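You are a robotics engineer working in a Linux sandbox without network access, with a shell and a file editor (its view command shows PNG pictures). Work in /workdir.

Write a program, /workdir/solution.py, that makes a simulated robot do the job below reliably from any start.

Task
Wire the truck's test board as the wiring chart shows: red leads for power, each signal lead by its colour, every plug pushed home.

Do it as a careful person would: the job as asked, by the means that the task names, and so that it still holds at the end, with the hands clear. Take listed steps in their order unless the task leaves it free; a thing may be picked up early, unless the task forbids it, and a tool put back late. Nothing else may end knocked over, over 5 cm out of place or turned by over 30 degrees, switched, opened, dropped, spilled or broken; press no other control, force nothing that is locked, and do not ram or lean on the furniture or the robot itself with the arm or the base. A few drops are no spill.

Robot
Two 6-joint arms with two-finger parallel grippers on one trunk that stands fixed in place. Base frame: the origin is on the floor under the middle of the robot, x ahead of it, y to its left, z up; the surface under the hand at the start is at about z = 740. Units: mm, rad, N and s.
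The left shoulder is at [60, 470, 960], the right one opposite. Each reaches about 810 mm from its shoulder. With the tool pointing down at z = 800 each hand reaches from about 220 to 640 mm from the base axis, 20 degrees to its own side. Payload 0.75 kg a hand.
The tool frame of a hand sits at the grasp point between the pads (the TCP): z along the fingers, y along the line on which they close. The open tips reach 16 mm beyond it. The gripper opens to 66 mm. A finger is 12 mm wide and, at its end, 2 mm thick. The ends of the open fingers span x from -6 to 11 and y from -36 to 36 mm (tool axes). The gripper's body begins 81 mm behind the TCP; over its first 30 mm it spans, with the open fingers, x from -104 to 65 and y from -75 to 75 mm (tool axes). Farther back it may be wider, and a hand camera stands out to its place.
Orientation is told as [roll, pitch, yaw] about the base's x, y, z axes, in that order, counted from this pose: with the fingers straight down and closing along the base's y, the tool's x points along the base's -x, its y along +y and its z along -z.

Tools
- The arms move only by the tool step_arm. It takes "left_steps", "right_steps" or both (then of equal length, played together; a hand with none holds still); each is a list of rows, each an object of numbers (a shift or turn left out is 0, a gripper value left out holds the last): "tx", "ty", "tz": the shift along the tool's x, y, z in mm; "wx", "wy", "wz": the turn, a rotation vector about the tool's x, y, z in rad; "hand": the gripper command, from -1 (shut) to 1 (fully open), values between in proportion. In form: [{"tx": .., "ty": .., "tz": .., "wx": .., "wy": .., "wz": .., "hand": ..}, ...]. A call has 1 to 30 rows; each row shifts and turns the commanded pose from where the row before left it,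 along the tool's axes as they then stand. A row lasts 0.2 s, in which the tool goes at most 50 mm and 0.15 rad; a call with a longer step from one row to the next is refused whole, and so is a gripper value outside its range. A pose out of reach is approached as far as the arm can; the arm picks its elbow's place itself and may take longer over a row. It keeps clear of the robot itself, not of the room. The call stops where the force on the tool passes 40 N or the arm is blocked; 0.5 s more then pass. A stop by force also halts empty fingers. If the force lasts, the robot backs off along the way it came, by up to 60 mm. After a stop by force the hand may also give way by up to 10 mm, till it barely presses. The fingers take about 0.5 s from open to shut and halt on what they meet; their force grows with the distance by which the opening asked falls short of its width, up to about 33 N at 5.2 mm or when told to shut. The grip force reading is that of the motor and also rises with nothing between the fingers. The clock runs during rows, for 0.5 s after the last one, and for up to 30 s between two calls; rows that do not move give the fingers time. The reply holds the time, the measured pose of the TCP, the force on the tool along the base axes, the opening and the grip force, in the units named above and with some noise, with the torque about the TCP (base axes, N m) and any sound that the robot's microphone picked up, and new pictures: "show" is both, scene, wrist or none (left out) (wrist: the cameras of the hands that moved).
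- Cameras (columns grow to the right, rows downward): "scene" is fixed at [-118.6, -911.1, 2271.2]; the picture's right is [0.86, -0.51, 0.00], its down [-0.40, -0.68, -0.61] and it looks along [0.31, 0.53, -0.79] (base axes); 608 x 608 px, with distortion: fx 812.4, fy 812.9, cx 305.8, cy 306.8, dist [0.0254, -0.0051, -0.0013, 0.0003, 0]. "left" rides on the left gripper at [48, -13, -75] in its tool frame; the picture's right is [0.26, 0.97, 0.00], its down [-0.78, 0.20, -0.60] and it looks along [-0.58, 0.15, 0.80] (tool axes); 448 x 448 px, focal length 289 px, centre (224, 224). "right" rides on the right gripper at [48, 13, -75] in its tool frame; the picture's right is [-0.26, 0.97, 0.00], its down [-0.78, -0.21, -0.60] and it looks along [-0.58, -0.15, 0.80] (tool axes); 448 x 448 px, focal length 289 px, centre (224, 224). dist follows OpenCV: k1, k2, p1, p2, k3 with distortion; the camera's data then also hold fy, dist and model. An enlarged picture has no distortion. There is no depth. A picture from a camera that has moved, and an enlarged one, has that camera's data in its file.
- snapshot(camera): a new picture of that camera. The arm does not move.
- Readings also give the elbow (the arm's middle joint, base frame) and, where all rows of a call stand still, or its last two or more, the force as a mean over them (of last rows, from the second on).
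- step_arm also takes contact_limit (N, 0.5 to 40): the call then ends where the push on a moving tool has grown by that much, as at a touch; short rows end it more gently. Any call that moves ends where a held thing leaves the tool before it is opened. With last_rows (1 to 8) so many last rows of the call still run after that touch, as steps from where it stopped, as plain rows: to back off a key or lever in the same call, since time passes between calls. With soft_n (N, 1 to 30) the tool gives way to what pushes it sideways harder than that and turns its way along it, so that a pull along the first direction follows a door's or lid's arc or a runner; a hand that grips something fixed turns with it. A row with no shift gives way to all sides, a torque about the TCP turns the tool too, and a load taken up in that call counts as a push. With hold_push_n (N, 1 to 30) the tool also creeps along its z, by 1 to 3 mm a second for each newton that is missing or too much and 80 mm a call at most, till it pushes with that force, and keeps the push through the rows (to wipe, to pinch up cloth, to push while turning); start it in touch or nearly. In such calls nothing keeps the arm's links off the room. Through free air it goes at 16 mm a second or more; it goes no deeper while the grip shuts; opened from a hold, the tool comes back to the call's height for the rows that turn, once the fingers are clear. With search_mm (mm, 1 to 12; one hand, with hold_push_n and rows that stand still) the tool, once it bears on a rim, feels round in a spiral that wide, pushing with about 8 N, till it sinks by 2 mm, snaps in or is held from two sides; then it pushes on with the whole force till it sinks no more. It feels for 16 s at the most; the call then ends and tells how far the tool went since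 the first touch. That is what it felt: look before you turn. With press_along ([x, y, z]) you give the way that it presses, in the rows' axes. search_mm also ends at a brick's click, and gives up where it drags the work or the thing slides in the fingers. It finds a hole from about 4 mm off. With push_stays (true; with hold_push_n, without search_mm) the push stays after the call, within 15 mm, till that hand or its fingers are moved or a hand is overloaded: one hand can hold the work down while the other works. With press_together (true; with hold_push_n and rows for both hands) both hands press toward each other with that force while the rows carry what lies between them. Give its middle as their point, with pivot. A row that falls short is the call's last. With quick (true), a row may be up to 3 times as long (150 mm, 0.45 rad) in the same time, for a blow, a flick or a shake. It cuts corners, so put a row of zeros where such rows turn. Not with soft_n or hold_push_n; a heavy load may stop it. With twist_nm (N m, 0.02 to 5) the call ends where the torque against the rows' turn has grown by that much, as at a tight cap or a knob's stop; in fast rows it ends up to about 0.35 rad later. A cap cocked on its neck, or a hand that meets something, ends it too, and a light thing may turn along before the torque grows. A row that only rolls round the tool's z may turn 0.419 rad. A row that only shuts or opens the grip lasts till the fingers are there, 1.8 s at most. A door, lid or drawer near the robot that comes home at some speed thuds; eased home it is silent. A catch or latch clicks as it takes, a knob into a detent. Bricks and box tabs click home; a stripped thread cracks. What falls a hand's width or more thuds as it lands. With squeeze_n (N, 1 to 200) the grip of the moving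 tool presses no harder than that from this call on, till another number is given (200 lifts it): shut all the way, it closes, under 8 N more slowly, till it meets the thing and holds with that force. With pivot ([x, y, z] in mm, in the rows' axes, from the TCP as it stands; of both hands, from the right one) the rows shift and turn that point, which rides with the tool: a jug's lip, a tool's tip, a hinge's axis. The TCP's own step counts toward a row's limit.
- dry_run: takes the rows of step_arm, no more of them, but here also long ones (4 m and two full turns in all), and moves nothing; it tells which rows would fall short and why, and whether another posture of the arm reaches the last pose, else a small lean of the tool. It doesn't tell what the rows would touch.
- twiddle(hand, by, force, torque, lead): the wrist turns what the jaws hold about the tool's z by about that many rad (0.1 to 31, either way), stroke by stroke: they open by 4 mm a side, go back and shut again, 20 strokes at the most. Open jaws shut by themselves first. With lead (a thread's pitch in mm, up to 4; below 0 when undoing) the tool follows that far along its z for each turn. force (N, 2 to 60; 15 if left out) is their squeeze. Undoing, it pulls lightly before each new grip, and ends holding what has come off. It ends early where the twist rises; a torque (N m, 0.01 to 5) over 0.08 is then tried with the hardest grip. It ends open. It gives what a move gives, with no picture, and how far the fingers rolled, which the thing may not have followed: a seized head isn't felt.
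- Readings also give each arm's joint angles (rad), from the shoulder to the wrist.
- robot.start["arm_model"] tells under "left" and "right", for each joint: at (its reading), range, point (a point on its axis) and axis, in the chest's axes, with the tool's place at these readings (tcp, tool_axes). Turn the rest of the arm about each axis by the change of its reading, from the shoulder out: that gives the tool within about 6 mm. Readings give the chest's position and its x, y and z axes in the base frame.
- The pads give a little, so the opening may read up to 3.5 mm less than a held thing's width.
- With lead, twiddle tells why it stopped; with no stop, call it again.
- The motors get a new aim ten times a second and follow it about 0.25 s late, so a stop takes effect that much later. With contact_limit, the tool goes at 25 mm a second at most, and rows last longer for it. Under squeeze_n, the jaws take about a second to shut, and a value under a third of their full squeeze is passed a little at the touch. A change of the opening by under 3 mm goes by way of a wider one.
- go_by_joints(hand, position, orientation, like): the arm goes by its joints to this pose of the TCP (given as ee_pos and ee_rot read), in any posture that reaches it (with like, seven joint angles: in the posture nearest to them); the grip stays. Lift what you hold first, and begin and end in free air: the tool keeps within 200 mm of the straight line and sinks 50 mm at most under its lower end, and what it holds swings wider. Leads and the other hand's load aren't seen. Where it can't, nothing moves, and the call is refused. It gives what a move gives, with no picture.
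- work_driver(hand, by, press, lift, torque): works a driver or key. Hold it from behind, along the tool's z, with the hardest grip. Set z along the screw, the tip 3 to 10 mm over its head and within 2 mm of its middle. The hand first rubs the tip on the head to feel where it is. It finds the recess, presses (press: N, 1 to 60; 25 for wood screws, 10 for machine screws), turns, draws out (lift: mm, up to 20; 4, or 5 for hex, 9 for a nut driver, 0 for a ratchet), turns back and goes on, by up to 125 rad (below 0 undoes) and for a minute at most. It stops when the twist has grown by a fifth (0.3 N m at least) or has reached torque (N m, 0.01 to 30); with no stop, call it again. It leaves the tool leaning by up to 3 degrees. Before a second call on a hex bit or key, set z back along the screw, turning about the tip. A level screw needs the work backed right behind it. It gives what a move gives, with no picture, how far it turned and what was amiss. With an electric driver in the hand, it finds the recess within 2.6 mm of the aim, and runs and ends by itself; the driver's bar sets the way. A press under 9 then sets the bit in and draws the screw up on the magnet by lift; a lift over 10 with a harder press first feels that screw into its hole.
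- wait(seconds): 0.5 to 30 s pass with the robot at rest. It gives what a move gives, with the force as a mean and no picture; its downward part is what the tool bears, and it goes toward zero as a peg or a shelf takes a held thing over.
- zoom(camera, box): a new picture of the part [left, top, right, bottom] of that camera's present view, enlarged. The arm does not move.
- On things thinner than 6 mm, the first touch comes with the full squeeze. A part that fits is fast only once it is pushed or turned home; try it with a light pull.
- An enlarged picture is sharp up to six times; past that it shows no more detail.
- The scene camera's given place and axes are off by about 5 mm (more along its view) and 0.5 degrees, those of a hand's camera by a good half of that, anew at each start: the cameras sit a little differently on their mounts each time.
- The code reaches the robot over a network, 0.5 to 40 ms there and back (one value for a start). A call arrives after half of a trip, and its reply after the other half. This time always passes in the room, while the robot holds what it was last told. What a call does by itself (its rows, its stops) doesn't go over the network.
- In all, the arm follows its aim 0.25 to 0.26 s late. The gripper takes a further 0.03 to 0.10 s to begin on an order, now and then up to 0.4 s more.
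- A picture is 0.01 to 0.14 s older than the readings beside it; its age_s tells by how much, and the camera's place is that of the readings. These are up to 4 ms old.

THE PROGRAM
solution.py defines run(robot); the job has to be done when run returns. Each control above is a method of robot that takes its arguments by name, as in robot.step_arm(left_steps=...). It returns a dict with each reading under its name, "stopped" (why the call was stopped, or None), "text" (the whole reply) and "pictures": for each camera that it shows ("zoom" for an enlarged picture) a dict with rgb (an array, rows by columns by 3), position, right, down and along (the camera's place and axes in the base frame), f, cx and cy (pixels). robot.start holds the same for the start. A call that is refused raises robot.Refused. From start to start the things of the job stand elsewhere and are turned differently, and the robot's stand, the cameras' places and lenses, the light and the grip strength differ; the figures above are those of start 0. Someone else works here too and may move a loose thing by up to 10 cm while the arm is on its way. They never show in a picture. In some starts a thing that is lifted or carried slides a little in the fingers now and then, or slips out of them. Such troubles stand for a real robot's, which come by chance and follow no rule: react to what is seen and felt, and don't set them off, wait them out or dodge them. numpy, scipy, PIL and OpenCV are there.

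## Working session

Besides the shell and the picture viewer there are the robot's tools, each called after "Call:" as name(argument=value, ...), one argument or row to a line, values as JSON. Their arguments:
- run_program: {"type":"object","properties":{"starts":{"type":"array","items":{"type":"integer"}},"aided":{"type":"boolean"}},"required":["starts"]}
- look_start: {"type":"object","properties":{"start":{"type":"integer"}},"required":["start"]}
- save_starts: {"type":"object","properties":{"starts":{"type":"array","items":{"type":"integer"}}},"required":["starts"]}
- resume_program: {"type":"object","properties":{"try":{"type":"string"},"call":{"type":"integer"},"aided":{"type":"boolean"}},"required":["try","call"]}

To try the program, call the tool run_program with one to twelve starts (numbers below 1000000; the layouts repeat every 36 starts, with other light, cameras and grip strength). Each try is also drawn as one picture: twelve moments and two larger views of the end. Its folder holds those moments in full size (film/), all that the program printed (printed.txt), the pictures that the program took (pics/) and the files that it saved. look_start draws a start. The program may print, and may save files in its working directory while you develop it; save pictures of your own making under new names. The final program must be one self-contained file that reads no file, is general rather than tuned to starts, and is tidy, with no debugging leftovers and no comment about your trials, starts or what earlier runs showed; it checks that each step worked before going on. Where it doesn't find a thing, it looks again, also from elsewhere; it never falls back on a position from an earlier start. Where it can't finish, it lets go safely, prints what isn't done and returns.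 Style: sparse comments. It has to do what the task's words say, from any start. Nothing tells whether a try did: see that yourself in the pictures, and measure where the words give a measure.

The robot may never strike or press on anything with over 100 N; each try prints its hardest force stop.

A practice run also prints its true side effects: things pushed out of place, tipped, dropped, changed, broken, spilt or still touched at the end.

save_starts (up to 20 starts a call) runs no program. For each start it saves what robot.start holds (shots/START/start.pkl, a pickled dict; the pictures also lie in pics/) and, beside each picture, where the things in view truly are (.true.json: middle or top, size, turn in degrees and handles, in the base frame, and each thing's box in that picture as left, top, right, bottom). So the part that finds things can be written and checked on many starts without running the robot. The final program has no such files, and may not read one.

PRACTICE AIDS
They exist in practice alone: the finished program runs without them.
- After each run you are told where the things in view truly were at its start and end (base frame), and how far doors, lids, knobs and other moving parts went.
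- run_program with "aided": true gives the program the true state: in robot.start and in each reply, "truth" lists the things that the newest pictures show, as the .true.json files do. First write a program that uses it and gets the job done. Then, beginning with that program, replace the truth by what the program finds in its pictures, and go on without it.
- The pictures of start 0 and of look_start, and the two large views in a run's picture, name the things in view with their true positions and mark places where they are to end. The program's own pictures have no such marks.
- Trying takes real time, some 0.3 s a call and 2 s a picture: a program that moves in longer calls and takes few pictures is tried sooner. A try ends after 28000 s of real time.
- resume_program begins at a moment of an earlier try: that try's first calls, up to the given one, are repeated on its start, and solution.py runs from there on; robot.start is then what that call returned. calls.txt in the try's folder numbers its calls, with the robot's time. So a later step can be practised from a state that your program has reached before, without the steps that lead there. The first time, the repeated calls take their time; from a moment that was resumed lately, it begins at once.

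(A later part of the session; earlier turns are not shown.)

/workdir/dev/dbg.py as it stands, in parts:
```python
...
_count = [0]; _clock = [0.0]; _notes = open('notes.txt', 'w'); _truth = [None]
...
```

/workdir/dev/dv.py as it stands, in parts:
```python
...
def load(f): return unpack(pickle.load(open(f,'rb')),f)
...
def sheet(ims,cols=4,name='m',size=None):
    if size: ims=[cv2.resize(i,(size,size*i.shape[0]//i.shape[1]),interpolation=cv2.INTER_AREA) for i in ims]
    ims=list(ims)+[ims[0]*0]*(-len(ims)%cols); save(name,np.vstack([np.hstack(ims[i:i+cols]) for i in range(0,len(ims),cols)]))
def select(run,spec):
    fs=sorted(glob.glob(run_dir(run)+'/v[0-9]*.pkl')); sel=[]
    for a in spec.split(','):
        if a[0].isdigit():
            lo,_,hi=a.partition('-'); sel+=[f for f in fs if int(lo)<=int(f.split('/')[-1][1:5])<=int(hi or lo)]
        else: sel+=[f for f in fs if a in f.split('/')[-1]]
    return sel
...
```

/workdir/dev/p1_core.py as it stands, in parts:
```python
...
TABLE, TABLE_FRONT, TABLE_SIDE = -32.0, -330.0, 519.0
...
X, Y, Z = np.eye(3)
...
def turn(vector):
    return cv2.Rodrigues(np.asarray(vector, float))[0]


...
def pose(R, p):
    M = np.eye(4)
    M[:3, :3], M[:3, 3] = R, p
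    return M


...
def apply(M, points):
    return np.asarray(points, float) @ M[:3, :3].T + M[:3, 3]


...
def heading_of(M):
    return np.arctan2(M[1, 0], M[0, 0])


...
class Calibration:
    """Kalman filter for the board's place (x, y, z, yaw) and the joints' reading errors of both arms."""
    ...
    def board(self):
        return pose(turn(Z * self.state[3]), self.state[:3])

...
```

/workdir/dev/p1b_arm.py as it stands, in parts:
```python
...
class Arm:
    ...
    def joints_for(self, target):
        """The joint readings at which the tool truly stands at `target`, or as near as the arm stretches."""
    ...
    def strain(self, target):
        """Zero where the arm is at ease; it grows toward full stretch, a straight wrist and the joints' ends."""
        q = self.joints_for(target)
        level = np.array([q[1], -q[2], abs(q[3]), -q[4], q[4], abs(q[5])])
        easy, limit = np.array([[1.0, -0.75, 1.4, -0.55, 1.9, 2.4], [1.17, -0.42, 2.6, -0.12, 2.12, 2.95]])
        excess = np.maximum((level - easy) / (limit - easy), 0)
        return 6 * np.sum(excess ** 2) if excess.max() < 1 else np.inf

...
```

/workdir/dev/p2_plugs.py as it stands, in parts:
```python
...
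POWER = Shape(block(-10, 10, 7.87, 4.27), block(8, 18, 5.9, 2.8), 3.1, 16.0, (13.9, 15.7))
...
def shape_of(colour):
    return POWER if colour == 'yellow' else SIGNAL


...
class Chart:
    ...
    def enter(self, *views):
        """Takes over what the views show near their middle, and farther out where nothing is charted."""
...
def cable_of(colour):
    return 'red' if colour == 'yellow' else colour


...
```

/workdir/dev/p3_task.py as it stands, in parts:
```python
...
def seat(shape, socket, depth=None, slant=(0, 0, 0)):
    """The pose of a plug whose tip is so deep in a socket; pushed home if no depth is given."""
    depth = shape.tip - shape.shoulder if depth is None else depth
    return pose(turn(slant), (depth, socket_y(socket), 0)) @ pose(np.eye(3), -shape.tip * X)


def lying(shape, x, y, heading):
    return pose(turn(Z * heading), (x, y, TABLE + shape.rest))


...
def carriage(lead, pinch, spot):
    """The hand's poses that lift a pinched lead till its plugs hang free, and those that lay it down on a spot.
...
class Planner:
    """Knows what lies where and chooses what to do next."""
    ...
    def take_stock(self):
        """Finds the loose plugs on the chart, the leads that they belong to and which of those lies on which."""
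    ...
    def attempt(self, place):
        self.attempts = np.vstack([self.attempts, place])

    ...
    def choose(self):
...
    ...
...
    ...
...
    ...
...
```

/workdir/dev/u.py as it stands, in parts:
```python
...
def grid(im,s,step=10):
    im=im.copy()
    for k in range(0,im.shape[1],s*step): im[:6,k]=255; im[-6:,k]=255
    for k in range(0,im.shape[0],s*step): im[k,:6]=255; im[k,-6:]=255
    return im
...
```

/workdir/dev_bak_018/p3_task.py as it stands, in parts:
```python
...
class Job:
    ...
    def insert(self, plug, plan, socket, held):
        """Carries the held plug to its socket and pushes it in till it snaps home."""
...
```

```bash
                hand = plug.pose @ way.grasp
                cost = way.cost + awkwardness(way.arm, hand, plug.shape.width + 10)
                cost += way.arm.strain(backed(hand, HOVER)) / 2
                cost += 1.5 * sum(k == socket and grasp is way.grasp for k, grasp in self.refusals)
                best = way._replace(cost=cost) if cost < best.cost else best
        return best

    def trouble(self, lead, plug, socket):
        """How hard it is to plug in a lead from where it lies, beginning with this plug."""
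        if len(lead.plugs) < 2:
            return np.inf
        cost, mate, mouth = 0, plug.mate, np.array([-30, socket_y(socket), 0])
        if mate.socket is None:
            own, goal = apply(inverse(mate.pose), [plug.pose[:3, 3], mouth])[:, 1]
            x, y, _ = mate.pose[:3, 3] - mouth
            cost += 3 * (goal * np.sign(own) < 15) + 8 * (abs(y) < 25 and x > -70) + max(np.hypot(x, y) - 195, 0) / 6
            cost += 3 * ((plug.pose[1, 3] > mate.pose[1, 3]) != (socket < PARTNER[socket]))
        for end, k, weight in [(plug, socket, 1.0), (mate, PARTNER[socket], 0.6)][:len(lead.loose)]:
            if cost < 30:
                cost += weight * (self.plan(end, k).cost + end.clutter + 4 * self.attempts_at(end.pose[:2, 3], 12))
        return cost

    def goals(self, lead):
        for socket in COLOUR_AT:
            free = COLOUR_AT[socket] == lead.colour and socket not in self.home
            if free and (PARTNER[socket] == lead.socket or lead.socket is None and PARTNER[socket] not in self.home):
                for plug in lead.loose or [None]:
                    yield plug, socket

    def choose(self):
        """The lead that can be plugged in after the fewest moves of itself and of others."""
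        def piled(leads):
            more = set().union(leads, *[lead.riders for lead in leads])
            return more if more == leads else piled(more)

        goals, bearable = [], 7 + 3 * self.restless
        for lead in self.leads:
            others = [other for other in self.leads if other is not lead and other.socket is None]
            for plug, socket in self.goals(lead):
                loop, trouble = loop_of(socket), self.trouble(lead, plug, socket)
                swept = np.vstack([loop, lead.path])
                in_loop = {other for other in others if within(other.marks, loop, 20)}
                in_sweep = {other for other in others if within(other.marks[-len(other.loose):], swept, 8)}
                choices = [(bearable, in_loop | {lead}, loop), (trouble, in_loop | in_sweep, swept)]
                for cost, movers, area in choices[:1 + (trouble < bearable)]:
                    movers = {other for other in piled(movers | lead.riders) if other is lead or other in others}
                    movers -= set(others) if self.idle > 8 else set()
                    cost += sum(10 + 2 * self.attempts_at(other.path, 6) for other in movers)
                    cost += abs(lead.path[-1, 1] - socket_y(socket)) / 200 - 30 * (lead.socket is not None)
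                    cost += 3 * sum(k in (socket, PARTNER[socket]) for k, _ in self.refusals)
                    goals.append(Goal(cost, lead, plug, socket, movers, area))
        return min(goals, key=lambda goal: goal.cost, default=None)

    def spots(self, lead, goal):
        """Places to lay a lead as (cost, (x, y, heading) of its plugs), the best first."""
        chart, whole = self.chart, lead.socket is None
        spots = np.array(list(itertools.product(np.arange(-290, -60, 10), np.arange(-480, 481, 10),
                                                np.arange(-4, 5) * 0.3)))
        cos, sin = np.cos(spots[:, 2:]), np.sin(spots[:, 2:])

        def laid(xs):
            x, y = np.array([(x, y * min((x + 162) / 22, 1) ** 0.5 * whole) for x in xs for y in (-22, 22)]).T
            return np.stack([spots[:, :1] + cos * x - sin * y, spots[:, 1:2] + sin * x + cos * y], -1)

        plugs, cable = laid((-15, 0, 15, 30)), laid(np.arange(-161 if whole else -70, -20, 7))
        marks = laid((-140, -70, 0) if whole else (0,))
        taken = (chart.taken(chart.grid) > 0.5) & ~chart.near(lead.line, 5) & ~chart.near(lead.line[len(lead.path):], 15)
        loose = chart.near(np.vstack([np.zeros((0, 2))] + [other.line for other in self.leads if other is not lead]), 2)
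        cost = (np.maximum(28 - chart.room(taken | ~chart.seen & on_table(chart.grid, 15), plugs), 0) / 6) ** 2
        cost += 7 * np.clip((12 - chart.room(loose, cable)) / 10, 0, 1) + 3 * spots[:, 2] ** 2
        cost += 100 * ~(on_table(plugs, 25).all(1) & on_table(cable, -12).all(1) & (plugs[..., 0] < -40).all(1))
        own = [goal.socket] if lead is goal.lead else [socket for _, socket in self.goals(lead)]
        middles = [socket_y((k + PARTNER[k]) / 2 if whole else k) for k in own]
        astray = np.abs(spots[:, 1:2] - middles).min(1, initial=1000)
        cost += astray / 200 + np.clip((astray - 45) / 15, 0, 14 if lead is goal.lead else 6)
        pending = [a for _, a, b in WIRING if not {a, b} <= set(self.home)]
        blocked = sum(within(marks, loop_of(a), 28) for a in pending if lead.shape is POWER or a not in own)
        if lead is goal.lead and goal.movers == {lead}:
            cost += 0.3 * blocked
        else:
            cost += 4 * np.minimum(blocked, 2) + 30 * within(marks, goal.area, 28) * (lead is not goal.lead)
        if not whole:
            span = np.linalg.norm(cable[:, 0] - (-30, socket_y(lead.socket)), axis=1)
            cost += np.maximum(span - 190, 0) / 4 + np.maximum(50 - np.abs(spots[:, 1] - socket_y(lead.socket)), 0) / 6
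        order = np.argsort(cost)
        return [(cost[k], spots[k]) for k in np.r_[order[:40], order[40:2400:12]]]

    def pinches(self, lead):
        """Ways to pinch a lead, the best first: near its middle or, if one end is plugged in, near the other."""
        options, whole = [], lead.socket is None
        for step in np.arange(14, 295, 10) if whole else np.arange(194, 295, 10):
            place, along = lead.path[step], lead.along[step]
            frame = pose(turn(Z * np.arctan2(along[1], along[0])), np.r_[place, 0])
            cost = abs(step - LEAD / 2) / 10 if whole else abs(LEAD - 30 - step) / 30
            cost += 25 * self.chart.taken(apply(frame, beside((-6, 6), (5, 11)))).mean() + 5 * self.attempts_at(place, 8)
            cost += 20 * max(0.6 - self.chart.share(cable_of(lead.colour), lead.path[step - 5:step + 6]).mean(), 0)
            inward = np.sign(apply(inverse(frame), np.r_[lead.path[[0, -1]].mean(0), 0])[1])
            for arm, yaw in itertools.product(self.arms, heading_of(frame) + np.array([0, np.pi])):
                total = cost + awkwardness(arm, upright(place, 0, yaw), 22) + 100 * ~on_table(place, -14)
                options.append(Pinch(total, arm, step, yaw, heading_of(frame) + whole * inward * np.pi / 2))
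        return sorted((pinch for pinch in options if pinch.cost < 100), key=lambda pinch: pinch.cost)

    def plan_shift(self, lead, goal):
        """The pinch and the spot for moving a lead, or None."""
        pinches, best, least = self.pinches(lead), None, 80.0
        pinches = [pinch for arm in self.arms for pinch in [p for p in pinches if p.arm is arm][:10]]
        for cost, spot in self.spots(lead, goal):
            for pinch in pinches:
                if cost + pinch.cost < least:
                    up, down = carriage(lead, pinch, spot)
                    total = cost + pinch.cost + abs(wrap(spot[2] - pinch.heading))
                    total += (pinch.arm.strain(up[-1]) + pinch.arm.strain(down[0])) / 2
                    total += awkwardness(pinch.arm, down[-1], 16) if total < least else 0
                    if total < least and pinch.arm.turns_freely(up[-1], down[0]):
                        best, least = (pinch, spot), total
        note(' shift cost %.1f' % least)  #D
        return best
E
cat > dev/p4_job.py <<'E'


# ---------------------------------------------------------------- the job

class Hold:
    """A plug in the fingers; `held` is its pose in the tool's frame."""

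    def __init__(self, plan, plug, socket, held):
        self.arm, self.slant, self.socket, self.held = plan.arm, plan.slant, socket, held
        self.colour, self.shape, self.full = plug.colour, plug.shape, plug.shape.tip - plug.shape.shoulder

    def hand(self, depth, off=(0, 0, 0)):
        """The hand's pose with the plug's tip so deep in the socket."""
        R = self.held[:3, :3]
        unrolled = R @ turn(X * np.arctan2(R[1, 2], R[1, 1])) if self.shape is SIGNAL else R
        plug = shifted(seat(self.shape, self.socket, depth, self.slant), off)
        return plug @ inverse(pose(unrolled, self.held[:3, 3]))

    def tip(self):
        return apply(self.arm.tool() @ self.held, self.shape.tip * X) - socket_y(self.socket) * Y

    def refit(self, view):
        """Measures the plug anew, since it may have slid or tipped in the fingers; returns how well it fits."""
        tool = view.cam @ inverse(self.arm.mount)
        guess = tool @ self.held
        M, share = fit_plug(view, self.colour, guess, (1.5, 0.5, 1.5, 0.15, 0.08, 0.02))
        if share < (0.45 if self.colour == 'black' else 0.72):
            for x, z, tip in itertools.product((-5, 0, 5), (-4, 0, 4), (-0.25, 0, 0.25)):
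                start = guess @ pose(turn(Y * tip), (x, 0, z))
                other, value = fit_plug(view, self.colour, start, (3, 0.5, 3, 0.15, 0.15, 0.02), (2.5, 1.5, 0.8, 0.5))
                M, share = (other, value) if value > max(share + 0.1, 0.5) else (M, share)
        dump(view, 'held', plugs=[(self.colour, M)], guess=guess)  #D
        change = gap(inverse(tool) @ M, self.held)  #D
        note(' held %.2f' % share, (inverse(tool) @ M)[:3, 3], change[:3], np.degrees(change[3:]), self.arm.width)  #D
        if share > 0.45:
            self.held = inverse(tool) @ M
        return share

    def sight(self, view, socket=None):
        view.cover(apply(view.cam @ inverse(self.arm.mount) @ self.held, np.vstack(self.shape.solids)))
        return self.arm.calibration.sight(view, socket)

    def face(self, first):
        """Looks at plug and socket, from a little aside so that the hole shows between the fingers."""
        arm = self.arm
        for aside, lower in ((4.5, 0), (2.5, 3), (6.5, 1.5)):
            eye = (self.hand(-12) @ arm.mount)[:3, 3]
            off = (0, -arm.side * aside, min(12 * eye[2] / (-12 - eye[0]) - 7, 0) - lower)
            if not arm.go(self.hand(-17, off), self.hand(-12, off), speed=12, exact=True) or not self.shape.fills(arm.width):
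                note(' DROPPED', arm.width)  #D
                return False
            if first or lower:
                self.sight(arm.look())
            view = arm.look_at(seat(self.shape, self.socket, 2)[:3, 3], 190)
            self.refit(view)
            if self.sight(view, self.socket):
                break
            note(' NOHOLE')  #D
        note(' front', self.tip(), 'crowd %.1f' % crowding(self.hand(self.full), self.shape.width))  #D
        return crowding(self.hand(self.full - 1), self.shape.width) + arm.strain(self.hand(0)) < np.inf

    def line_up(self, off):
        """Brings the tip just before the hole, with every joint already moving the way that it will go on."""
        arm = self.arm
        near, inside = (arm.joints_for(self.hand(depth, off)) for depth in (-4, 2))
        run_up = near - np.where(inside > near, 0.008, -0.008)
        for k in range(4):
            done = arm.go(self.hand(-8, off), run_up, near, self.hand(-2.5, off), speed=6, exact=True, again=k > 0)
            miss = np.linalg.norm((self.tip() - off)[1:])
            note(' pre', self.tip() - off)  #D
            if not done or miss < 0.5 + 0.1 * k:
                break
        return done and miss < 4

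    def push(self, off):
        """Pushes ever harder, but beyond a light push only once the tip is in the hole; tells whether it snapped home."""
        arm, point, entry = self.arm, apply(self.held, self.shape.tip * X), None
        arm.heard = arm.heard.replace('snap', '')
        for force in range(0, 22, 3):
            depth, *across = self.tip()
            if force > 9 and depth < self.full / 3.8 or np.linalg.norm(across) > 5 or depth > self.full + 4:
                break
            done = arm.press(self.hand(max(depth, 0) + 2, off), point, force * X)
            note(' push' if force else ' try', force, self.tip(), arm.force, arm.heard)  #D
            if entry is None and self.tip()[0] > 2.5:
                entry = np.clip(self.tip() * (0, 1, 1), -2, 2)
            if 'snap' in arm.heard:
                arm.press(self.hand(self.full + 1, off), point, 13 * X)
                arm.bias += 0.4 * ((off if entry is None else entry) - arm.bias)
                note(' firm', self.tip(), arm.force, np.degrees(gap(arm.tool(), self.hand(self.full))[3:]), 'bias', arm.bias)  #D
                return True
            if not done:
                break
        return False

    def insert(self, refusals):
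        """Carries the plug to its socket and tries the hole, first where it is seen and then round about."""
        arm = self.arm
        if not arm.go(raised(arm.tool()), raised(self.hand(-30)), self.hand(-22), speed=35):
            return False
        angles = np.array([0, 1, 0.5, 1.5]) * np.pi + refusals * np.pi / 4
        for k, off in enumerate([np.zeros(3)] * 2 + [1.4 * (np.cos(angle) * Y + np.sin(angle) * Z) for angle in angles]):
            if not self.face(k == 0) or not self.line_up(arm.bias + off):
                note(' ODD')  #D
                return False
            if self.push(arm.bias + off):
                return True
            dump(arm.look_at(seat(self.shape, self.socket, 0)[:3, 3], 190), 'stuck', plugs=[(self.colour, arm.tool() @ self.held)])  #D
            arm.relax()
            arm.go(shifted(arm.tool(), -(self.tip()[0] + 14) * X), speed=8)
        return False


class Job:
    def __init__(self, robot):
        self.calibration = Calibration()
        self.arms = [Arm(robot, name, self.calibration) for name in ('left', 'right')]
        self.planner = Planner(self.arms)
        self.home, self.chart = self.planner.home, self.planner.chart
        self.tried, self.parked = set(), set()

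    def rise(self, arm, *targets, **options):
        """Lifts the empty hand clear and takes it on; tells whether it got there."""
        for _ in range(3):
            if arm.go(raised(arm.tool(), 70), *targets, **options):
                return True
            arm.go(shifted(arm.tool(), np.array([-15, 0, 15])), speed=10)
        return False

    def park(self, arm):
        aside = hand_at(np.array([-240, arm.side * 400, 230]), 0, 0)
        if arm not in self.parked and self.rise(arm, aside, opening=OPENING):
            self.parked.add(arm)
        return arm in self.parked

    def make_room(self, arm):
        if not all(self.park(other) for other in self.arms if other is not arm):
            raise Stuck('An arm is held fast.')
        self.parked.discard(arm)

    def let_go(self, arm, opening):
        arm.relax()
        arm.grip(opening)
        arm.go(backed(arm.tool(), 40), speed=20)

    # -- looking

    def find_board(self):
        for arm in self.arms:
            arm.mount = find_mount(arm.look([60, 100, 388, 428]))[0]
        for x, y, lean in ((-170, 150, 0.25), (-120, 200, 0.25), (-230, 120, 0.3)):
            seen = []
            for arm in self.arms:
                arm.go(hand_at(np.array([x, arm.side * y, 210]), -0.26 * arm.side, lean), exact=True)
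                view = arm.look()
                seen.append(self.calibration.sight(view) and self.calibration.sight(arm.look([112, 112, 336, 336])))
                table = patch((-210, -10), view.cam[1, 3] + np.array([-200, 200]), 4) + TABLE * Z
                white = np.nanmedian(sample(view.masked(view.rgb), view.project(table)), 0)
                arm.cast = white / white.mean()
            if all(seen):
                return
        raise Stuck('The board was not found.')

    def overlook(self, y):
        """Takes a hand to where its camera sees the table around y from high above."""
        options = []
        for arm, lower, aside in itertools.product(self.arms, (0, 25, 50), (0, 25, 50)):
            hand = hand_at(np.array([-320 + lower / 2, y + arm.side * aside, 345 - lower]), -0.26 * arm.side, 0.12)
            options.append((arm.strain(hand) + (lower + abs(aside - 25)) / 20 + 2 * (arm in self.parked), arm, hand))
        _, arm, hand = min(options, key=lambda option: option[0])
        self.make_room(arm)
        self.rise(arm, hand, opening=OPENING, rest=1)
        return arm

    def survey(self, y):
        """Charts the table around y."""
        y = np.clip(y, -355, 355)
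        arm = self.overlook(y)
        views = [arm.look([left, 0, left + 244, 244]) for left in ((0, 204) if y > 0 else (204, 0))]
        seen = [view for view in views if self.calibration.sight(view)]
        for view in views:
            view.cam = (seen or views)[-1].cam
        self.chart.enter(*views)
        dump(views[0], 'survey', seen=len(seen), more=[pack(views[1])], home=list(self.home))  #D
        note('survey %.0f' % y, len(seen))  #D

    def refresh(self, ys):
        """Charts the table anew around these values of y."""
        ys, middles = np.sort(ys), []
        while len(ys):
            near, ys = ys[ys < ys[0] + 260], ys[ys >= ys[0] + 260]
            self.chart.erase(near[0] - 25, near[-1] + 25)
            middles.append((near[0] + near[-1]) / 2)
        for y in middles[::-1 if self.arms[1] in self.parked else 1]:
            self.survey(y)
        self.planner.take_stock()

    def inspect(self, first):
        """Looks at five sockets and notes which hold a plug; returns the plugs that are not fully home."""
        sockets, middle = self.tried & set(range(first, first + 5)), socket_y(first + 2)
        if not sockets:
            return []
        view = self.overlook(middle).look_at(middle * Y, 130)
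        seen = self.calibration.sight(view)
        dump(view, 'seats', plugs=[(COLOUR_AT[k], seat(shape_of(COLOUR_AT[k]), k)) for k in sockets], home=sockets)  #D
        crept = []
        for socket in sockets if seen else ():
            M, share = seating(view, COLOUR_AT[socket], socket)
            plug = self.home.pop(socket, None)
            if share > (0.25 if plug else 0.55):
                known, plug = plug is not None, plug or Plug(COLOUR_AT[socket], M)
                plug.socket, self.home[socket] = socket, plug
                if not known or M[0, 3] < seat(plug.shape, socket)[0, 3] - 1.8:
                    note('CREPT', socket, known)  #D
                    plug.pose = M
                    crept.append(plug)
            elif plug:  #D
                note('EMPTY', socket)  #D
        return crept

    def sweep(self, offset=0):
        """Goes over the whole board and table; tells whether every plug was found home."""
        crept, order = [], -1 if self.arms[1] in self.parked else 1
        for first in (15, 10, 5, 0)[::order]:
            crept += self.inspect(first)
        for plug in crept:
            self.plug_in(plug, plug.socket)
        if len(self.home) < len(COLOUR_AT):
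            for y in (-350, -120, 120, 350)[::-1 if self.arms[1] in self.parked else 1]:
                self.survey(y + offset)
        self.planner.take_stock()
        return not crept and len(self.home) == len(COLOUR_AT)

    # -- moving a lead by its cable

    def find_cable(self, arm, lead, step):
        """Finds a point of a cable again from close by."""
        view = arm.look()
        self.calibration.sight(view)
        place, across = lead.path[step], lead.along[step, ::-1] * [1, -1]
        chart, offsets = Chart(place, (40, 40), TABLE + 2).enter(view), np.arange(-12, 12.1, 0.5)
        shares = chart.share(cable_of(lead.colour), lead.path[step - 8:step + 9] + offsets[:, None, None] * across)
        shares = gaussian_filter1d(shares.mean(1), 2) - np.abs(offsets) / 50
        dump(view, 'cable', plugs=[], path=lead.path)  #D
        note(' cable %.2f' % shares.max(), offsets[shares.argmax()])  #D
        return place + offsets[shares.argmax()] * across if shares.max() > 0.2 else None

    def shift(self, lead, pinch, spot):
        """Lifts a lead by its cable and lays it down on a spot."""
        arm, place = pinch.arm, lead.path[pinch.step]
        self.make_room(arm)
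        if not self.rise(arm, upright(place, 100, pinch.yaw), upright(place, 50, pinch.yaw), opening=45, exact=True):
            return
        place = self.find_cable(arm, lead, pinch.step)
        if place is None:
            note(' GONE')  #D
            return
        arm.grip(15)
        arm.go(upright(place, 20, pinch.yaw), upright(place, 7, pinch.yaw), speed=15, exact=True)
        arm.touch_down(upright(place, -5, pinch.yaw))
        note(' down', apply(arm.tool(), TIPS) - np.r_[place, TABLE], arm.force)  #D
        up, down = carriage(lead, pinch, spot)
        if arm.grip(0) and arm.go(up[0], speed=8) and 0.4 < arm.width < 7:
            note(' pinched', arm.width)  #D
            if arm.go(*up[1:], speed=28) and arm.go(down[0], speed=30, rest=2):
                arm.go(*down[1:], speed=18)
            else:
                arm.go(upright(apply(arm.tool(), TIPS)[:2] - (40, 0), 30, pinch.yaw), speed=15)
            note(' laid', arm.width)  #D
        else:  #D
            note(' BAD PINCH', arm.width)  #D
        self.let_go(arm, 15)

    # -- plugging in

    def locate(self, arm, plug):
        """Finds a plug again from close by; tells whether it still lies as planned."""
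        view = arm.look()
        self.calibration.sight(view)
        found = [plug.pose]
        if plug.socket is None:
            chart = Chart(plug.pose[:2, 3], (65, 65), TABLE + plug.shape.rest).enter(view)
            found = [M for _, M in find_plugs(chart, plug.colour, 0.55) if np.linalg.norm((M - plug.pose)[:2, 3]) < 16]
        if not found:
            dump(view, 'gone', plugs=[(plug.colour, plug.pose)])  #D
            note(' GONE')  #D
            return False
        planned, plug.pose = plug.pose, fit_plug(view, plug.colour, found[0], (3, 3, 0.7, 0.15, 0.1, 0.2))[0]
        dump(view, 'hover', plugs=[(plug.colour, plug.pose)])  #D
        note(' hover', plug.pose[:3, 3], np.degrees(turn_of(plug.pose[:3, :3])))  #D
        return abs(wrap(heading_of(planned) - heading_of(plug.pose))) < 0.5

    def topple(self, arm, axis):
        """Rolls a plug that stood on its edge, so that it will drop on its flat side."""
        here = shifted(arm.tool(), 8 * Z)
        rolled = [turn(axis * angle) @ here[:3, :3] for angle in (0.7, -0.7)]
        rolled = [pose(R, apply(here, TIPS) - R @ TIPS) for R in rolled]
        arm.go(here, *[hand for hand in rolled if awkwardness(arm, hand, 26) < 6][:1], speed=10)

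    def pick(self, plug, plan):
        """Takes a plug off the table or out of its socket; returns its pose in the tool's frame, or None."""
        arm, grasp, shape = plan.arm, plan.grasp, plug.shape
        opening, aloft = shape.width + 10, plug.socket is not None

        def levelled(M):
            level = lying(shape, *M[:2, 3], heading_of(M))
            return shifted(level, np.clip(M[2, 3] - level[2, 3], -2, 40 if aloft else 4) * Z)

        self.make_room(arm)
        hover = backed(plug.pose @ grasp, HOVER)
        if not self.rise(arm, raised(hover, 60), hover, opening=opening, exact=True) or not self.locate(arm, plug):
            return None
        arm.go(backed(levelled(plug.pose) @ grasp, 17), speed=12, exact=True)
        view = arm.look_at(plug.pose[:3, 3], 170)
        found, share = fit_plug(view, plug.colour, plug.pose, (2.5, 2.5, 2, 0.2, 0.1, 0.1))
        dump(view, 'close', plugs=[(plug.colour, found)])  #D
        note(' close %.2f' % share, found[:3, 3], np.degrees(turn_of(found[:3, :3])))  #D
        for rise in (0, 4) if share > 0.3 else ():
            hand = shifted(levelled(found) @ grasp, rise * Z)
            arm.go(hand, speed=5)
            note(' down', gap(arm.tool(), hand)[:3], arm.force)  #D
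            held = inverse(arm.tool()) @ found
            arm.grip(0)
            if shape.fills(arm.width):
                R = inverse(grasp)[:3, :3]
                R = turn(Y * turn_of(held[:3, :3] @ R.T)[1]) @ R @ turn(X * np.pi / 6 * (arm.width < 9.8))
                here = arm.tool()
                arm.go(shifted(here, -35 * X if aloft else [-8 * (found[0, 3] > -50), 0, 25]), speed=8 if aloft else 20)
                return pose(R, held[:3, 3] * [1, 0, 1])
            note(' BAD GRIP', arm.width)  #D
            dump(arm.look(), 'badgrip')  #D
            if shape is POWER and 6 < arm.width < 9.5:
                self.topple(arm, found[:3, 0])
                break
            arm.grip(opening)
        self.let_go(arm, opening)
        return None

    def lay_back(self, plan, place, held):
        arm, hand = plan.arm, place @ plan.grasp
        hand = shifted(hand, np.clip(place[2, 3] - (hand @ held)[2, 3], 1.5, 8) * Z)
        arm.go(shifted(arm.tool(), -15 * X), speed=10)
        if arm.go(raised(arm.tool()), raised(hand), shifted(hand, 12 * Z), speed=35, exact=True):
            arm.go(hand, speed=6)

    def plug_in(self, plug, socket):
        """Tells whether the plug went home; if it did not, it is left on the table."""
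        planner, plan, shape = self.planner, self.planner.plan(plug, socket), plug.shape
        note('PLAN', plug.colour, socket, plug.pose[:2, 3], '%.0f deg' % np.degrees(heading_of(plug.pose)), 'cost %.1f' % plan.cost, plan.arm and plan.arm.name, None if plan.arm is None else 'lean %.0f' % np.degrees(np.arccos(-plan.grasp[2, 2])), '' if plan.slant is None else plan.slant * 57)  #D
        planner.attempt(plug.pose[:2, 3])
        held = self.pick(plug, plan) if plan.arm else None
        if held is None:
            return False
        arm, hold = plan.arm, Hold(plan, plug, socket, held)
        self.home.pop(socket, None)
        self.tried.add(socket)
        hold.refit(arm.look_at((arm.tool() @ held)[:3, 3], 190))
        if shape.fills(arm.width) and hold.insert(sum(k == socket for k, _ in planner.refusals)):
            plug.pose, plug.socket, self.home[socket] = seat(shape, socket), socket, plug
            self.let_go(arm, shape.width + 16)
            dump(arm.look_at(plug.pose[:3, 3], 150), 'home', plugs=[(plug.colour, plug.pose)])  #D
            note('HOME', socket)  #D
            return True
        planner.refusals.append((socket, plan.grasp))
        arm.trail, plug.socket = Trail(), None
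        if arm.width > 2:
            self.lay_back(plan, lying(shape, min(plug.pose[0, 3], -70), plug.pose[1, 3], heading_of(plug.pose)), hold.held)
        self.let_go(arm, shape.width + 10)
        return False

    def advance(self, goal):
        """Takes the next step toward a goal; returns the values of y around which things may have moved."""
        planner = self.planner
        planner.idle += 1
        if not goal.movers:
            if self.plug_in(goal.plug, goal.socket):
                planner.idle = planner.restless = 0
            return np.r_[goal.lead.line[:, 1], socket_y(goal.socket)]
        lead = min(goal.movers, key=lambda lead: (len(lead.riders & goal.movers), lead is goal.lead, lead.line[:, 0].mean()))
        planner.restless += lead is goal.lead
        pinch, spot = planner.plan_shift(lead, goal) or (None, lead.path[-1])
        note('PLAN shift', lead.colour, lead.path[-1], 'for', goal.lead.colour, goal.socket, len(goal.movers), pinch and (pinch.arm.name, int(pinch.step)), 'to', spot)  #D
        planner.attempt(lead.path[pinch.step if pinch else 0])
        if pinch:
            self.shift(lead, pinch, spot)
        return np.r_[lead.line[:, 1], spot[1] - 30, spot[1] + 30, spot[1] - 160 * np.sin(spot[-1]) * bool(pinch)]

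    def wire(self):
        self.sweep()
        searches = 0
        for _ in range(100):
            goal = self.planner.choose()
            dump_state(self.planner, goal)  #D
            if goal is None or self.planner.idle > 24:
                searches += 1
                if self.sweep(30 * (searches % 3 - 1)) or searches > 4:
                    return
                continue
            moved = self.advance(goal)
            self.arms[0].robot.save()  #D
            if any('pop' in arm.heard for arm in self.arms):
                self.arms[0].heard = self.arms[1].heard = ''
                self.sweep()
            elif len(self.home) < len(COLOUR_AT):
                self.refresh(moved)
            else:
                self.planner.take_stock()


class Stuck(Exception):
    pass


def run(robot):
    cv2.setNumThreads(1)
    robot = Rec(robot)  #D
    job = Job(robot)
    robot.job = job  #D
    try:
        job.find_board()
        job.wire()
    except Stuck as trouble:
        print(trouble)
    for arm in job.arms:
        job.park(arm)
    for colour, a, b in WIRING:
        if a not in job.home or b not in job.home:
            print(f'Not done: the {cable_of(colour)} lead between sockets {a + 1} and {b + 1}, counted from the left.')
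    robot.save(True)  #D
E
python3 - <<'E'
s=open('/workdir/dev/p2_plugs.py').read()
s=s.replace('''    def __init__(self, body, nose, sleeve_radius, width, facets):''','''    def __init__(self, body, nose, sleeve_radius, width, grips):''')
s=s.replace('''        self.solids, self.width, self.facets = [body, nose, sleeve], width, facets
''','''        self.solids, self.width, self.grips = [body, nose, sleeve], width, grips

    def fills(self, opening):
        """Tells whether the shut fingers read as they do with the plug squarely between them."""
        return self.grips[0] < opening < self.grips[1]
''')
s=s.replace("3.1, 16.0, 2)","3.1, 16.0, (13.9, 15.7))").replace("2.7, 10.4, 6)","2.7, 10.4, (8.4, 11.3))")
s=s.replace('''            self.colours += [self.colour if x > -self.shape.shoulder else 'black' for x in xs]
''','''            self.colours += [self.colour if x > -self.shape.shoulder else 'black' for x in xs]
        self.marks = np.vstack([self.path[::10]] + [plug.pose[:2, 3] for plug in self.loose])
''')
open('/workdir/dev/p2_plugs.py','w').write(s)
s=open('/workdir/dev/p1b_arm.py').read()
s=s.replace('''    def tool(self):''','''    def turns_freely(self, start, end):
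        """Tells whether the wrist gets from one pose to the other without going the long way round."""
        return abs(self.joints_for(end)[5] - self.joints_for(start)[5]) < 3.3

    def tool(self):''')
s=s.replace('''    def relax(self, **options):
        """Takes the push off the joints."""
        return self.play([self.q + self.trail.lead(0)], **options)
''','''    def touch_down(self, target):
        """Goes on from an exact move toward a target till the fingertips meet something."""
        start, end = self.aim, self.joints_for(target) + self.lag
        self.play(np.linspace(start, end, 13)[1:], contact_limit=4.0)
        self.relax()

    def relax(self):
        """Takes the push off the joints."""
        return self.play([self.q + self.trail.lead(0)])
''')
open('/workdir/dev/p1b_arm.py','w').write(s)
s=open('/workdir/dev/dbg.py').read()
s=s.replace('''class Rec:''','''def chart_picture(planner, goal):
    ch = planner.chart; im = np.clip(np.nan_to_num(ch.even) * 215, 0, 255).astype(np.uint8)[::-1, ::-1].copy()
    px = lambda P: np.round((ch.grid[-1, -1, :2] - np.asarray(P)[..., :2])[..., ::-1]).astype(np.int32)
    for lead in planner.leads:
        c = (255, 0, 255) if goal and lead in goal.movers else (0, 200, 0) if goal and lead is goal.lead else (0, 255, 255)
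        for p in px(lead.path[::14]).tolist(): cv2.circle(im, p, 1, c, -1)
        for plug in lead.loose: cv2.line(im, *px(apply(plug.pose, [[18, 0, 0], [30, 0, 0]])).tolist(), c, 2)
        if lead.riders: cv2.putText(im, 'u', px(lead.path[154] - 8).tolist(), 0, .5, (255, 0, 0), 2)
    if goal: cv2.polylines(im, [px(loop_of(goal.socket))], False, (0, 160, 0), 1)
    cv2.putText(im, '%s %.0fs' % (_count[0], _clock[0]), (5, 410), 0, .7, (255, 255, 0), 2)
    return im
def dump_state(planner, goal):
    _count[0] += 1
    cv2.imwrite('c%04d.jpg' % _count[0], chart_picture(planner, goal)[..., ::-1], [cv2.IMWRITE_JPEG_QUALITY, 92])
    note('leads', ' '.join('%s%s(%.0f,%.0f|%.0f|%s)' % (l.colour[:3], '' if len(l.plugs) == 2 else '1', *l.path[-1], l.cost, ','.join('%.1f/%.0f' % (p.score, p.clutter) for p in l.loose)) for l in planner.leads))
    if goal: note('goal', goal.lead.colour, goal.socket, '%.1f' % goal.cost, [l.colour for l in goal.movers], 'trouble %.1f' % planner.trouble(goal.lead, goal.plug, goal.socket))

class Rec:''')
open('/workdir/dev/dbg.py','w').write(s)
E
sed -i 's#dev/p3_task.py#dev/p3_task.py dev/p4_job.py#g' dev/build.sh; dev/build.sh
```

```text
1818 solution.py
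```

```bash
cd /workdir; cat > dev/sim.py <<'E'
"""idealised planner run: sim.py s,s,.. [v]"""
import sys,time,types; sys.path.insert(0,'/workdir/dev')
from dv import *
src=open('/workdir/dev/dbg.py').read(); _count=[0]; _clock=[0]; exec(src[src.index('def chart_picture'):src.index('def dump_state')])
RGB={'red':(.78,.2,.19),'yellow':(1.05,.8,.18),'orange':(1.,.52,.23),'green':(.22,.6,.37),'blue':(.24,.42,.87),'purple':(.55,.27,.72),'black':(.2,.2,.21)}
def render(ch,world):
    S=4; im=np.ones((ch.grid.shape[0]*S,ch.grid.shape[1]*S,3),np.float32)*.95
    px=lambda P: np.round(((np.asarray(P)[...,:2]-ch.grid[0,0,:2])[...,::-1]+.4)*S).astype(np.int32)
    for col,poses,path in world:
        c=np.array(RGB[cable_of(col)]); w=17 if col=='yellow' else 13
        cv2.polylines(im,[px(path)],False,tuple(c*.6),w); cv2.polylines(im,[px(path)],False,tuple(c),w-7)
        for M in poses:
            sh=shape_of(col)
            for solid,cc in zip(sh.solids[::-1],(RGB['black'],RGB[col] if sh is POWER else (.7,.7,.7),RGB[col])): cv2.fillConvexPoly(im,cv2.convexHull(px(apply(M,solid))),cc)
    ch.even[:]=cv2.resize(im,ch.grid.shape[1::-1],interpolation=cv2.INTER_AREA); ch.eyes[:]=ch.grid+1e5*Z; ch.enter()
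def join(A,B,sh):
    a,b=(apply(M,sh.tail*X)[:2] for M in (A,B)); t=np.linspace(0,1,60)[:,None]
    for k in np.arange(10,400,2):
        p=(1-t)**3*a+3*t*(1-t)**2*(a-k*A[:2,0])+3*t*t*(1-t)*(b-k*B[:2,0])+t**3*b
        if np.linalg.norm(np.diff(p,axis=0),axis=1).sum()>305: break
    return p
def u_shape(sh,x,y,h):
    F=pose(turn(Z*h),(x,y,TABLE+sh.rest)); t=np.linspace(-np.pi/2,np.pi/2,15)
    P=np.vstack([[sh.tail,-22,0],np.c_[-139-22*np.cos(t),22*np.sin(t),0*t],[sh.tail,22,0]])
    return [F@pose(np.eye(3),(0,s,0)) for s in (-22,22)],apply(F,P)[:,:2]
rng=np.random.default_rng(0); verbose='v' in sys.argv
for s in sys.argv[1].split(','):
    rob=types.SimpleNamespace(start=pickle.load(open('/workdir/shots/%s/start.pkl'%s,'rb'))); cal=Calibration(); arms=[Arm(rob,n,cal) for n in ('left','right')]
    P=Planner(arms); fs=select('18:'+s,'survey')[:4]
    for f in fs: v=load(f); P.chart.enter(*v.all)
    cal.state[:3]=v.board[:3,3]; cal.state[3]=heading_of(v.board)
    if 'near' in sys.argv: cal.state[0]=483
    if 'far' in sys.argv: cal.state[0]=583
    t0=time.time(); P.take_stock(); log=[]; ims=[]; T=np.zeros(3)
    L=list(P.leads); world=[]
    while L:
        l=next((l for l in L if not any(l in o.riders for o in L)),L[0]); L.remove(l); world.append([l.colour,[p.pose for p in l.plugs],l.path])
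    log.append('(%d/%d r%d)'%(len(P.loose),len(P.leads),sum(len(l.riders) for l in P.leads)))
    for n in range(60):
        t=time.time(); g=P.choose(); T[0]+=time.time()-t; _count[0]=n
        if g is None: break
        P.idle+=1
        if g.movers:
            ims.append(chart_picture(P,g))
            lead=min(g.movers,key=lambda lead:(len(lead.riders&g.movers),lead is g.lead,lead.line[:,0].mean())); P.restless+=lead is g.lead
            t=time.time(); r=P.plan_shift(lead,g); T[1]+=time.time()-t
        else: lead=g.lead
        w=min(world,key=lambda w:min(np.linalg.norm(M[:2,3]-lead.loose[0].pose[:2,3]) for M in w[1])); world=[o for o in world if o is not w]+[w]
        if g.movers:
            if r is None: log.append('NOSHIFT'); P.attempt(lead.path[0]); continue
            pinch,spot=r; log.append('%s%s%s'%(lead.colour[:3],'*' if lead is g.lead else '','' if lead.socket is None else 'H')+('[%.0f]'%P.last if P.last>12 else ''))
            q=spot+rng.normal(size=3)*[5,8,.05]
            if lead.socket is None: w[1],w[2]=u_shape(lead.shape,*q)
            else: w[1]=[lead.plugs[0].pose,lying(lead.shape,*q)]; w[2]=join(*w[1],lead.shape)
        else:
            plug=g.plug; k=int(np.argmin([np.linalg.norm(M[:2,3]-plug.pose[:2,3]) for M in w[1]]))
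            w[1][k]=plug.pose=seat(plug.shape,g.socket); plug.socket=g.socket; P.home[g.socket]=plug; w[2]=join(*w[1],plug.shape); P.idle=P.restless=0
            log.append(str(g.socket))
        render(P.chart,world); t=time.time(); P.take_stock(); T[2]+=time.time()-t
    print(s,'x%.0f'%cal.state[0],'home',len(P.home),'shifts',n-len(P.home),T.round(),' '.join(log),flush=True)
    if verbose: sheet(ims[:15],3,size=600)
E
sed -i "s/        note(' shift cost %.1f' % least)  #D/        note(' shift cost %.1f' % least); self.last = least  #D/" dev/p3_task.py
timeout 550 python3 dev/sim.py 1 v
```

```text
Traceback (most recent call last):
  File "/workdir/dev/sim.py", line 48, in <module>
    w=min(world,key=lambda w:min(np.linalg.norm(M[:2,3]-lead.loose[0].pose[:2,3]) for M in w[1])); world=[o for o in world if o is not w]+[w]
  File "/workdir/dev/sim.py", line 48, in <lambda>
    w=min(world,key=lambda w:min(np.linalg.norm(M[:2,3]-lead.loose[0].pose[:2,3]) for M in w[1])); world=[o for o in world if o is not w]+[w]
                             ~~~^^^^^^^^^^^^^^^^^^^^^^^^^^^^^^^^^^^^^^^^^^^^^^^^^^^^^^^^^^^^^^^^
  File "/workdir/dev/sim.py", line 48, in <genexpr>
    w=min(world,key=lambda w:min(np.linalg.norm(M[:2,3]-lead.loose[0].pose[:2,3]) for M in w[1])); world=[o for o in world if o is not w]+[w]
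                                                        ~~~~~~~~~~^^^
IndexError: list index out of range
```

```bash
cd /workdir; sed -i "s/        if g is None: break/        if g is None: break\n        if not g.lead.loose: ims.append(chart_picture(P,g)); log.append('LOST'); verbose=True; break/" dev/sim.py; timeout 550 python3 dev/sim.py 1 v
```

```text
1 x540 home 1 shifts 2 [1. 1. 8.] (20/10 r3) 3 yel yel LOST
```

View /workdir/out/m.png

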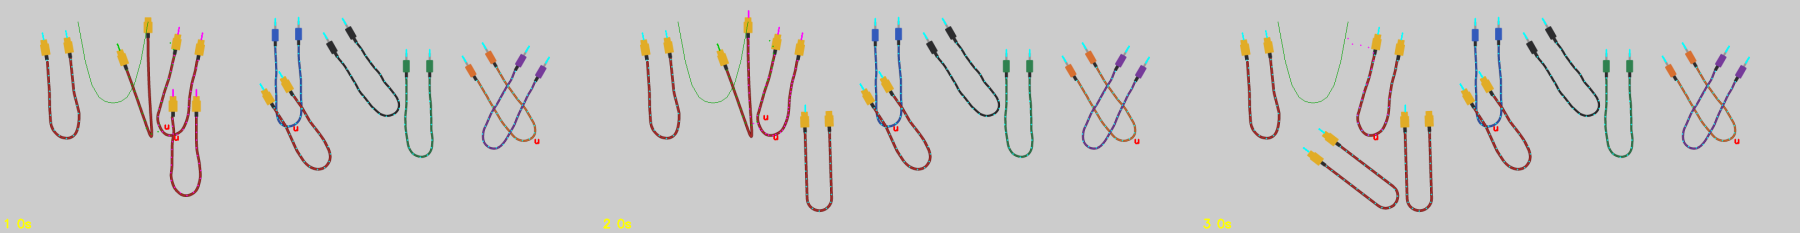

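```bash
cd /workdir; python3 - <<'E'
s=open('dev/sim.py').read()
s=s.replace("        p=(1-t)**3*a+3*t*(1-t)**2*(a-k*A[:2,0])+3*t*t*(1-t)*(b-k*B[:2,0])+t**3*b\n",
"        u=Y[:2]*np.sign(a[1]-b[1]); m=(a+b)/2*[0,1]+[min(a[0],b[0])-k,0]; C=[a,a-min(k,50)*A[:2,0],m+45*u,m-45*u,b-min(k,50)*B[:2,0],b]\n        p=sum(c*w*t**i*(1-t)**(5-i) for i,(c,w) in enumerate(zip(C,(1,5,10,10,5,1))))\n")
s=s.replace("            sh=shape_of(col)\n","            sh=shape_of(col)\n            if M[2,3]>-5: continue\n")
open('dev/sim.py','w').write(s)
E
(timeout 560 python3 dev/sim.py 1,3 v > out/s1.txt 2>&1 &) ; timeout 560 python3 dev/sim.py 13,18; sleep 20; cat out/s1.txt
```

```text
13 x591 home 20 shifts 7 [ 3.  5. 35.] (20/10 r1) yel 5 yel*H yel*H 1 2 4 3 0 NOSHIFT bla 18 15 14 17 13 10 yel 6 8 9 7 pur 12 11 16 19
18 x483 home 20 shifts 9 [ 4.  4. 35.] (20/10 r3) yel 3 0 2 4 5 1 yel* blu 8 6 yel* 9 7 bla gre 10 13 ora 14 17 18 15 pur* 11 12 ora* 16 19
1 x540 home 20 shifts 2 [ 3.  1. 27.] (20/10 r3) 3 0 10 13 6 8 5 1 2 4 pur 12 11 19 16 18 15 yel* 14 17 7 9
```

```bash
cd /workdir; cat out/s1.txt | tail -3; pgrep -f sim.py; timeout 560 python3 dev/sim.py 13 v
```

```text
1 x540 home 20 shifts 2 [ 3.  1. 27.] (20/10 r3) 3 0 10 13 6 8 5 1 2 4 pur 12 11 19 16 18 15 yel* 14 17 7 9
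6892
6895
13 x591 home 20 shifts 7 [ 3.  4. 34.] (20/10 r1) yel 5 yel*H yel*H 1 2 4 3 0 NOSHIFT bla 18 15 14 17 13 10 yel 6 8 9 7 pur 12 11 16 19
```

View /workdir/out/m.png

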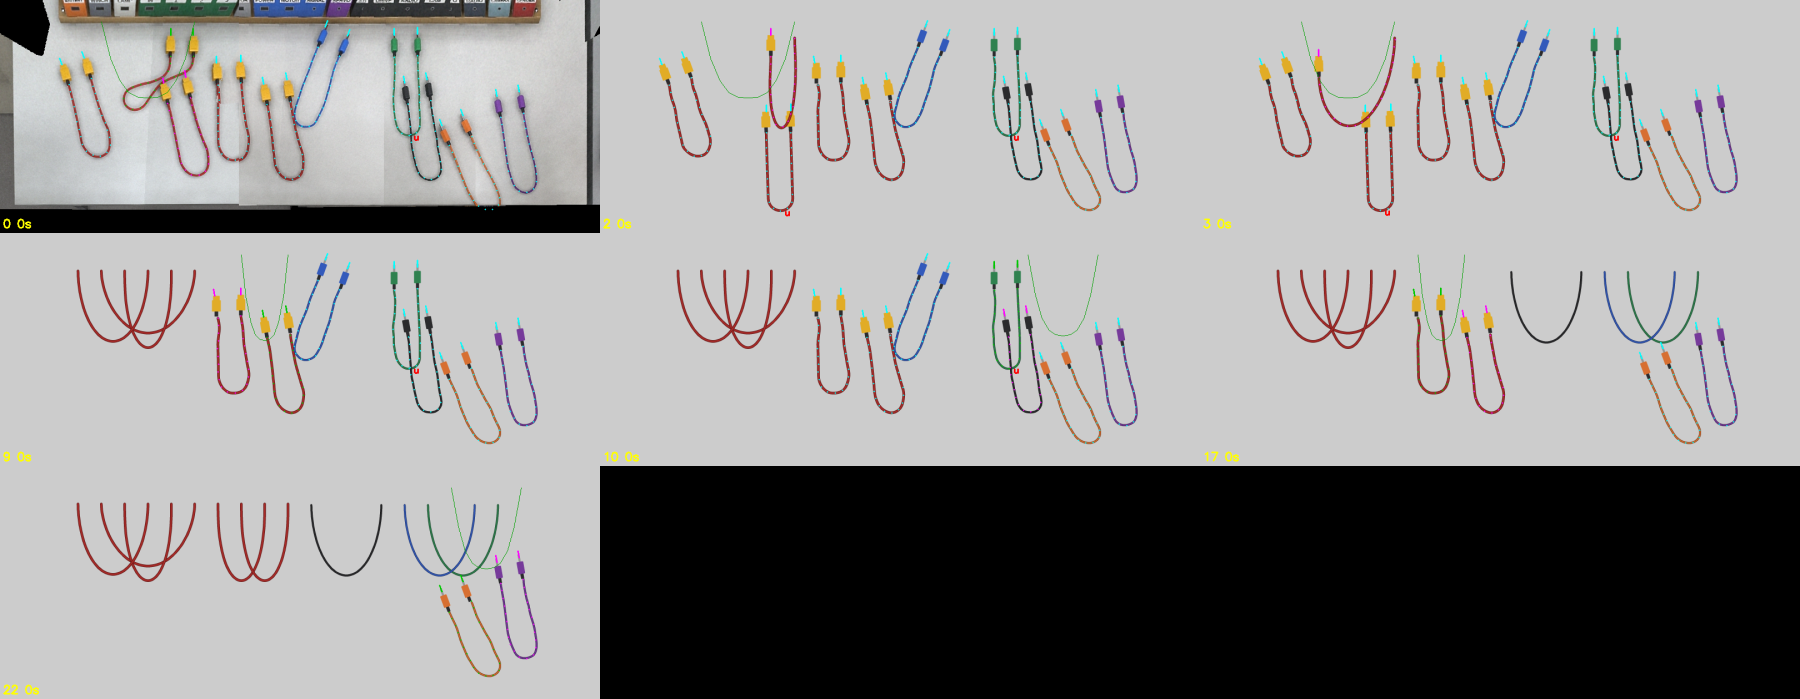

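```bash
cd /workdir; cat out/s1.txt | tail -1; python3 - <<'E'
s=open('dev/p3_task.py').read()
s=s.replace("            others = [other for other in self.leads if other is not lead and other.socket is None]\n",
"            others = [other for other in self.leads if other is not lead and other.socket is None\n                      and (lead.socket is None or lead not in other.riders)]\n")
open('dev/p3_task.py','w').write(s)
s=open('dev/sim.py').read()
s=s.replace("            if r is None: log","            if r is None and 'dbg' in sys.argv: print([(round(p.cost,1),p.arm.name,int(p.step),round(p.yaw,1)) for p in P.pinches(lead)[:8]],P.spots(lead,g)[:3]); [print(p.arm.joints_for(h),p.arm.strain(h)) for p in P.pinches(lead)[:2] for u,d in [carriage(lead,p,P.spots(lead,g)[0][1])] for h in (u[0],u[-1],d[0],d[-1])]; sys.exit()\n            if r is None: log")
open('dev/sim.py','w').write(s)
E
timeout 560 python3 dev/sim.py 13 dbg | sed 's/np.float64//g'
```

```text
3 x543 home 15 shifts 44 [ 4. 31. 52.] (20/10 r1) yel 1 yel*H 5 0 3 4 2 6 8 pur 12 11 19 16 bla 18 15 NOSHIFT NOSHIFT NOSHIFT NOSHIFT NOSHIFT NOSHIFT NOSHIFT NOSHIFT NOSHIFT 10 bla*H bla*H bla*H bla*H bla*H bla*H bla*H bla*H bla*H bla*H bla*H bla*H bla*H bla*H bla*H bla*H bla*H bla*H bla*H bla*H bla*H bla*H bla*H bla*H bla*H bla*H bla*H bla*H bla*H bla*H bla*H bla*H
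[((0.0), 'left', 154, (4.8)), ((0.0), 'right', 154, (1.7)), ((0.1), 'right', 154, (4.8)), ((1.0), 'right', 144, (2.0)), ((1.0), 'right', 144, (5.1)), ((1.0), 'left', 164, (1.3)), ((1.0), 'left', 164, (4.5)), ((1.0), 'right', 164, (1.3))] [(np.float32(0.225), array([-180.,  150.,    0.])), (np.float32(0.345), array([-180. ,  120. ,   -0.3])), (np.float32(0.395), array([-180. ,  130. ,   -0.3]))]
[ 1.03  0.96  1.   -0.    1.18 -0.44] 0.0
[ 0.92  1.03  0.2  -0.    1.91 -0.55] inf
[ 0.91  0.93  0.37 -0.    1.84 -0.69] inf
[ 1.16  0.73  1.49 -0.    0.92 -0.44] 0.0
[ 1.02  0.92  1.07  0.    1.15 -0.65] 0.0
[ 0.92  1.03  0.2   0.    1.92 -0.76] inf
[ 0.97  1.04  0.2   0.    1.91 -0.58] inf
[ 1.2   0.91  1.13  0.    1.1  -0.34] 0.0
```

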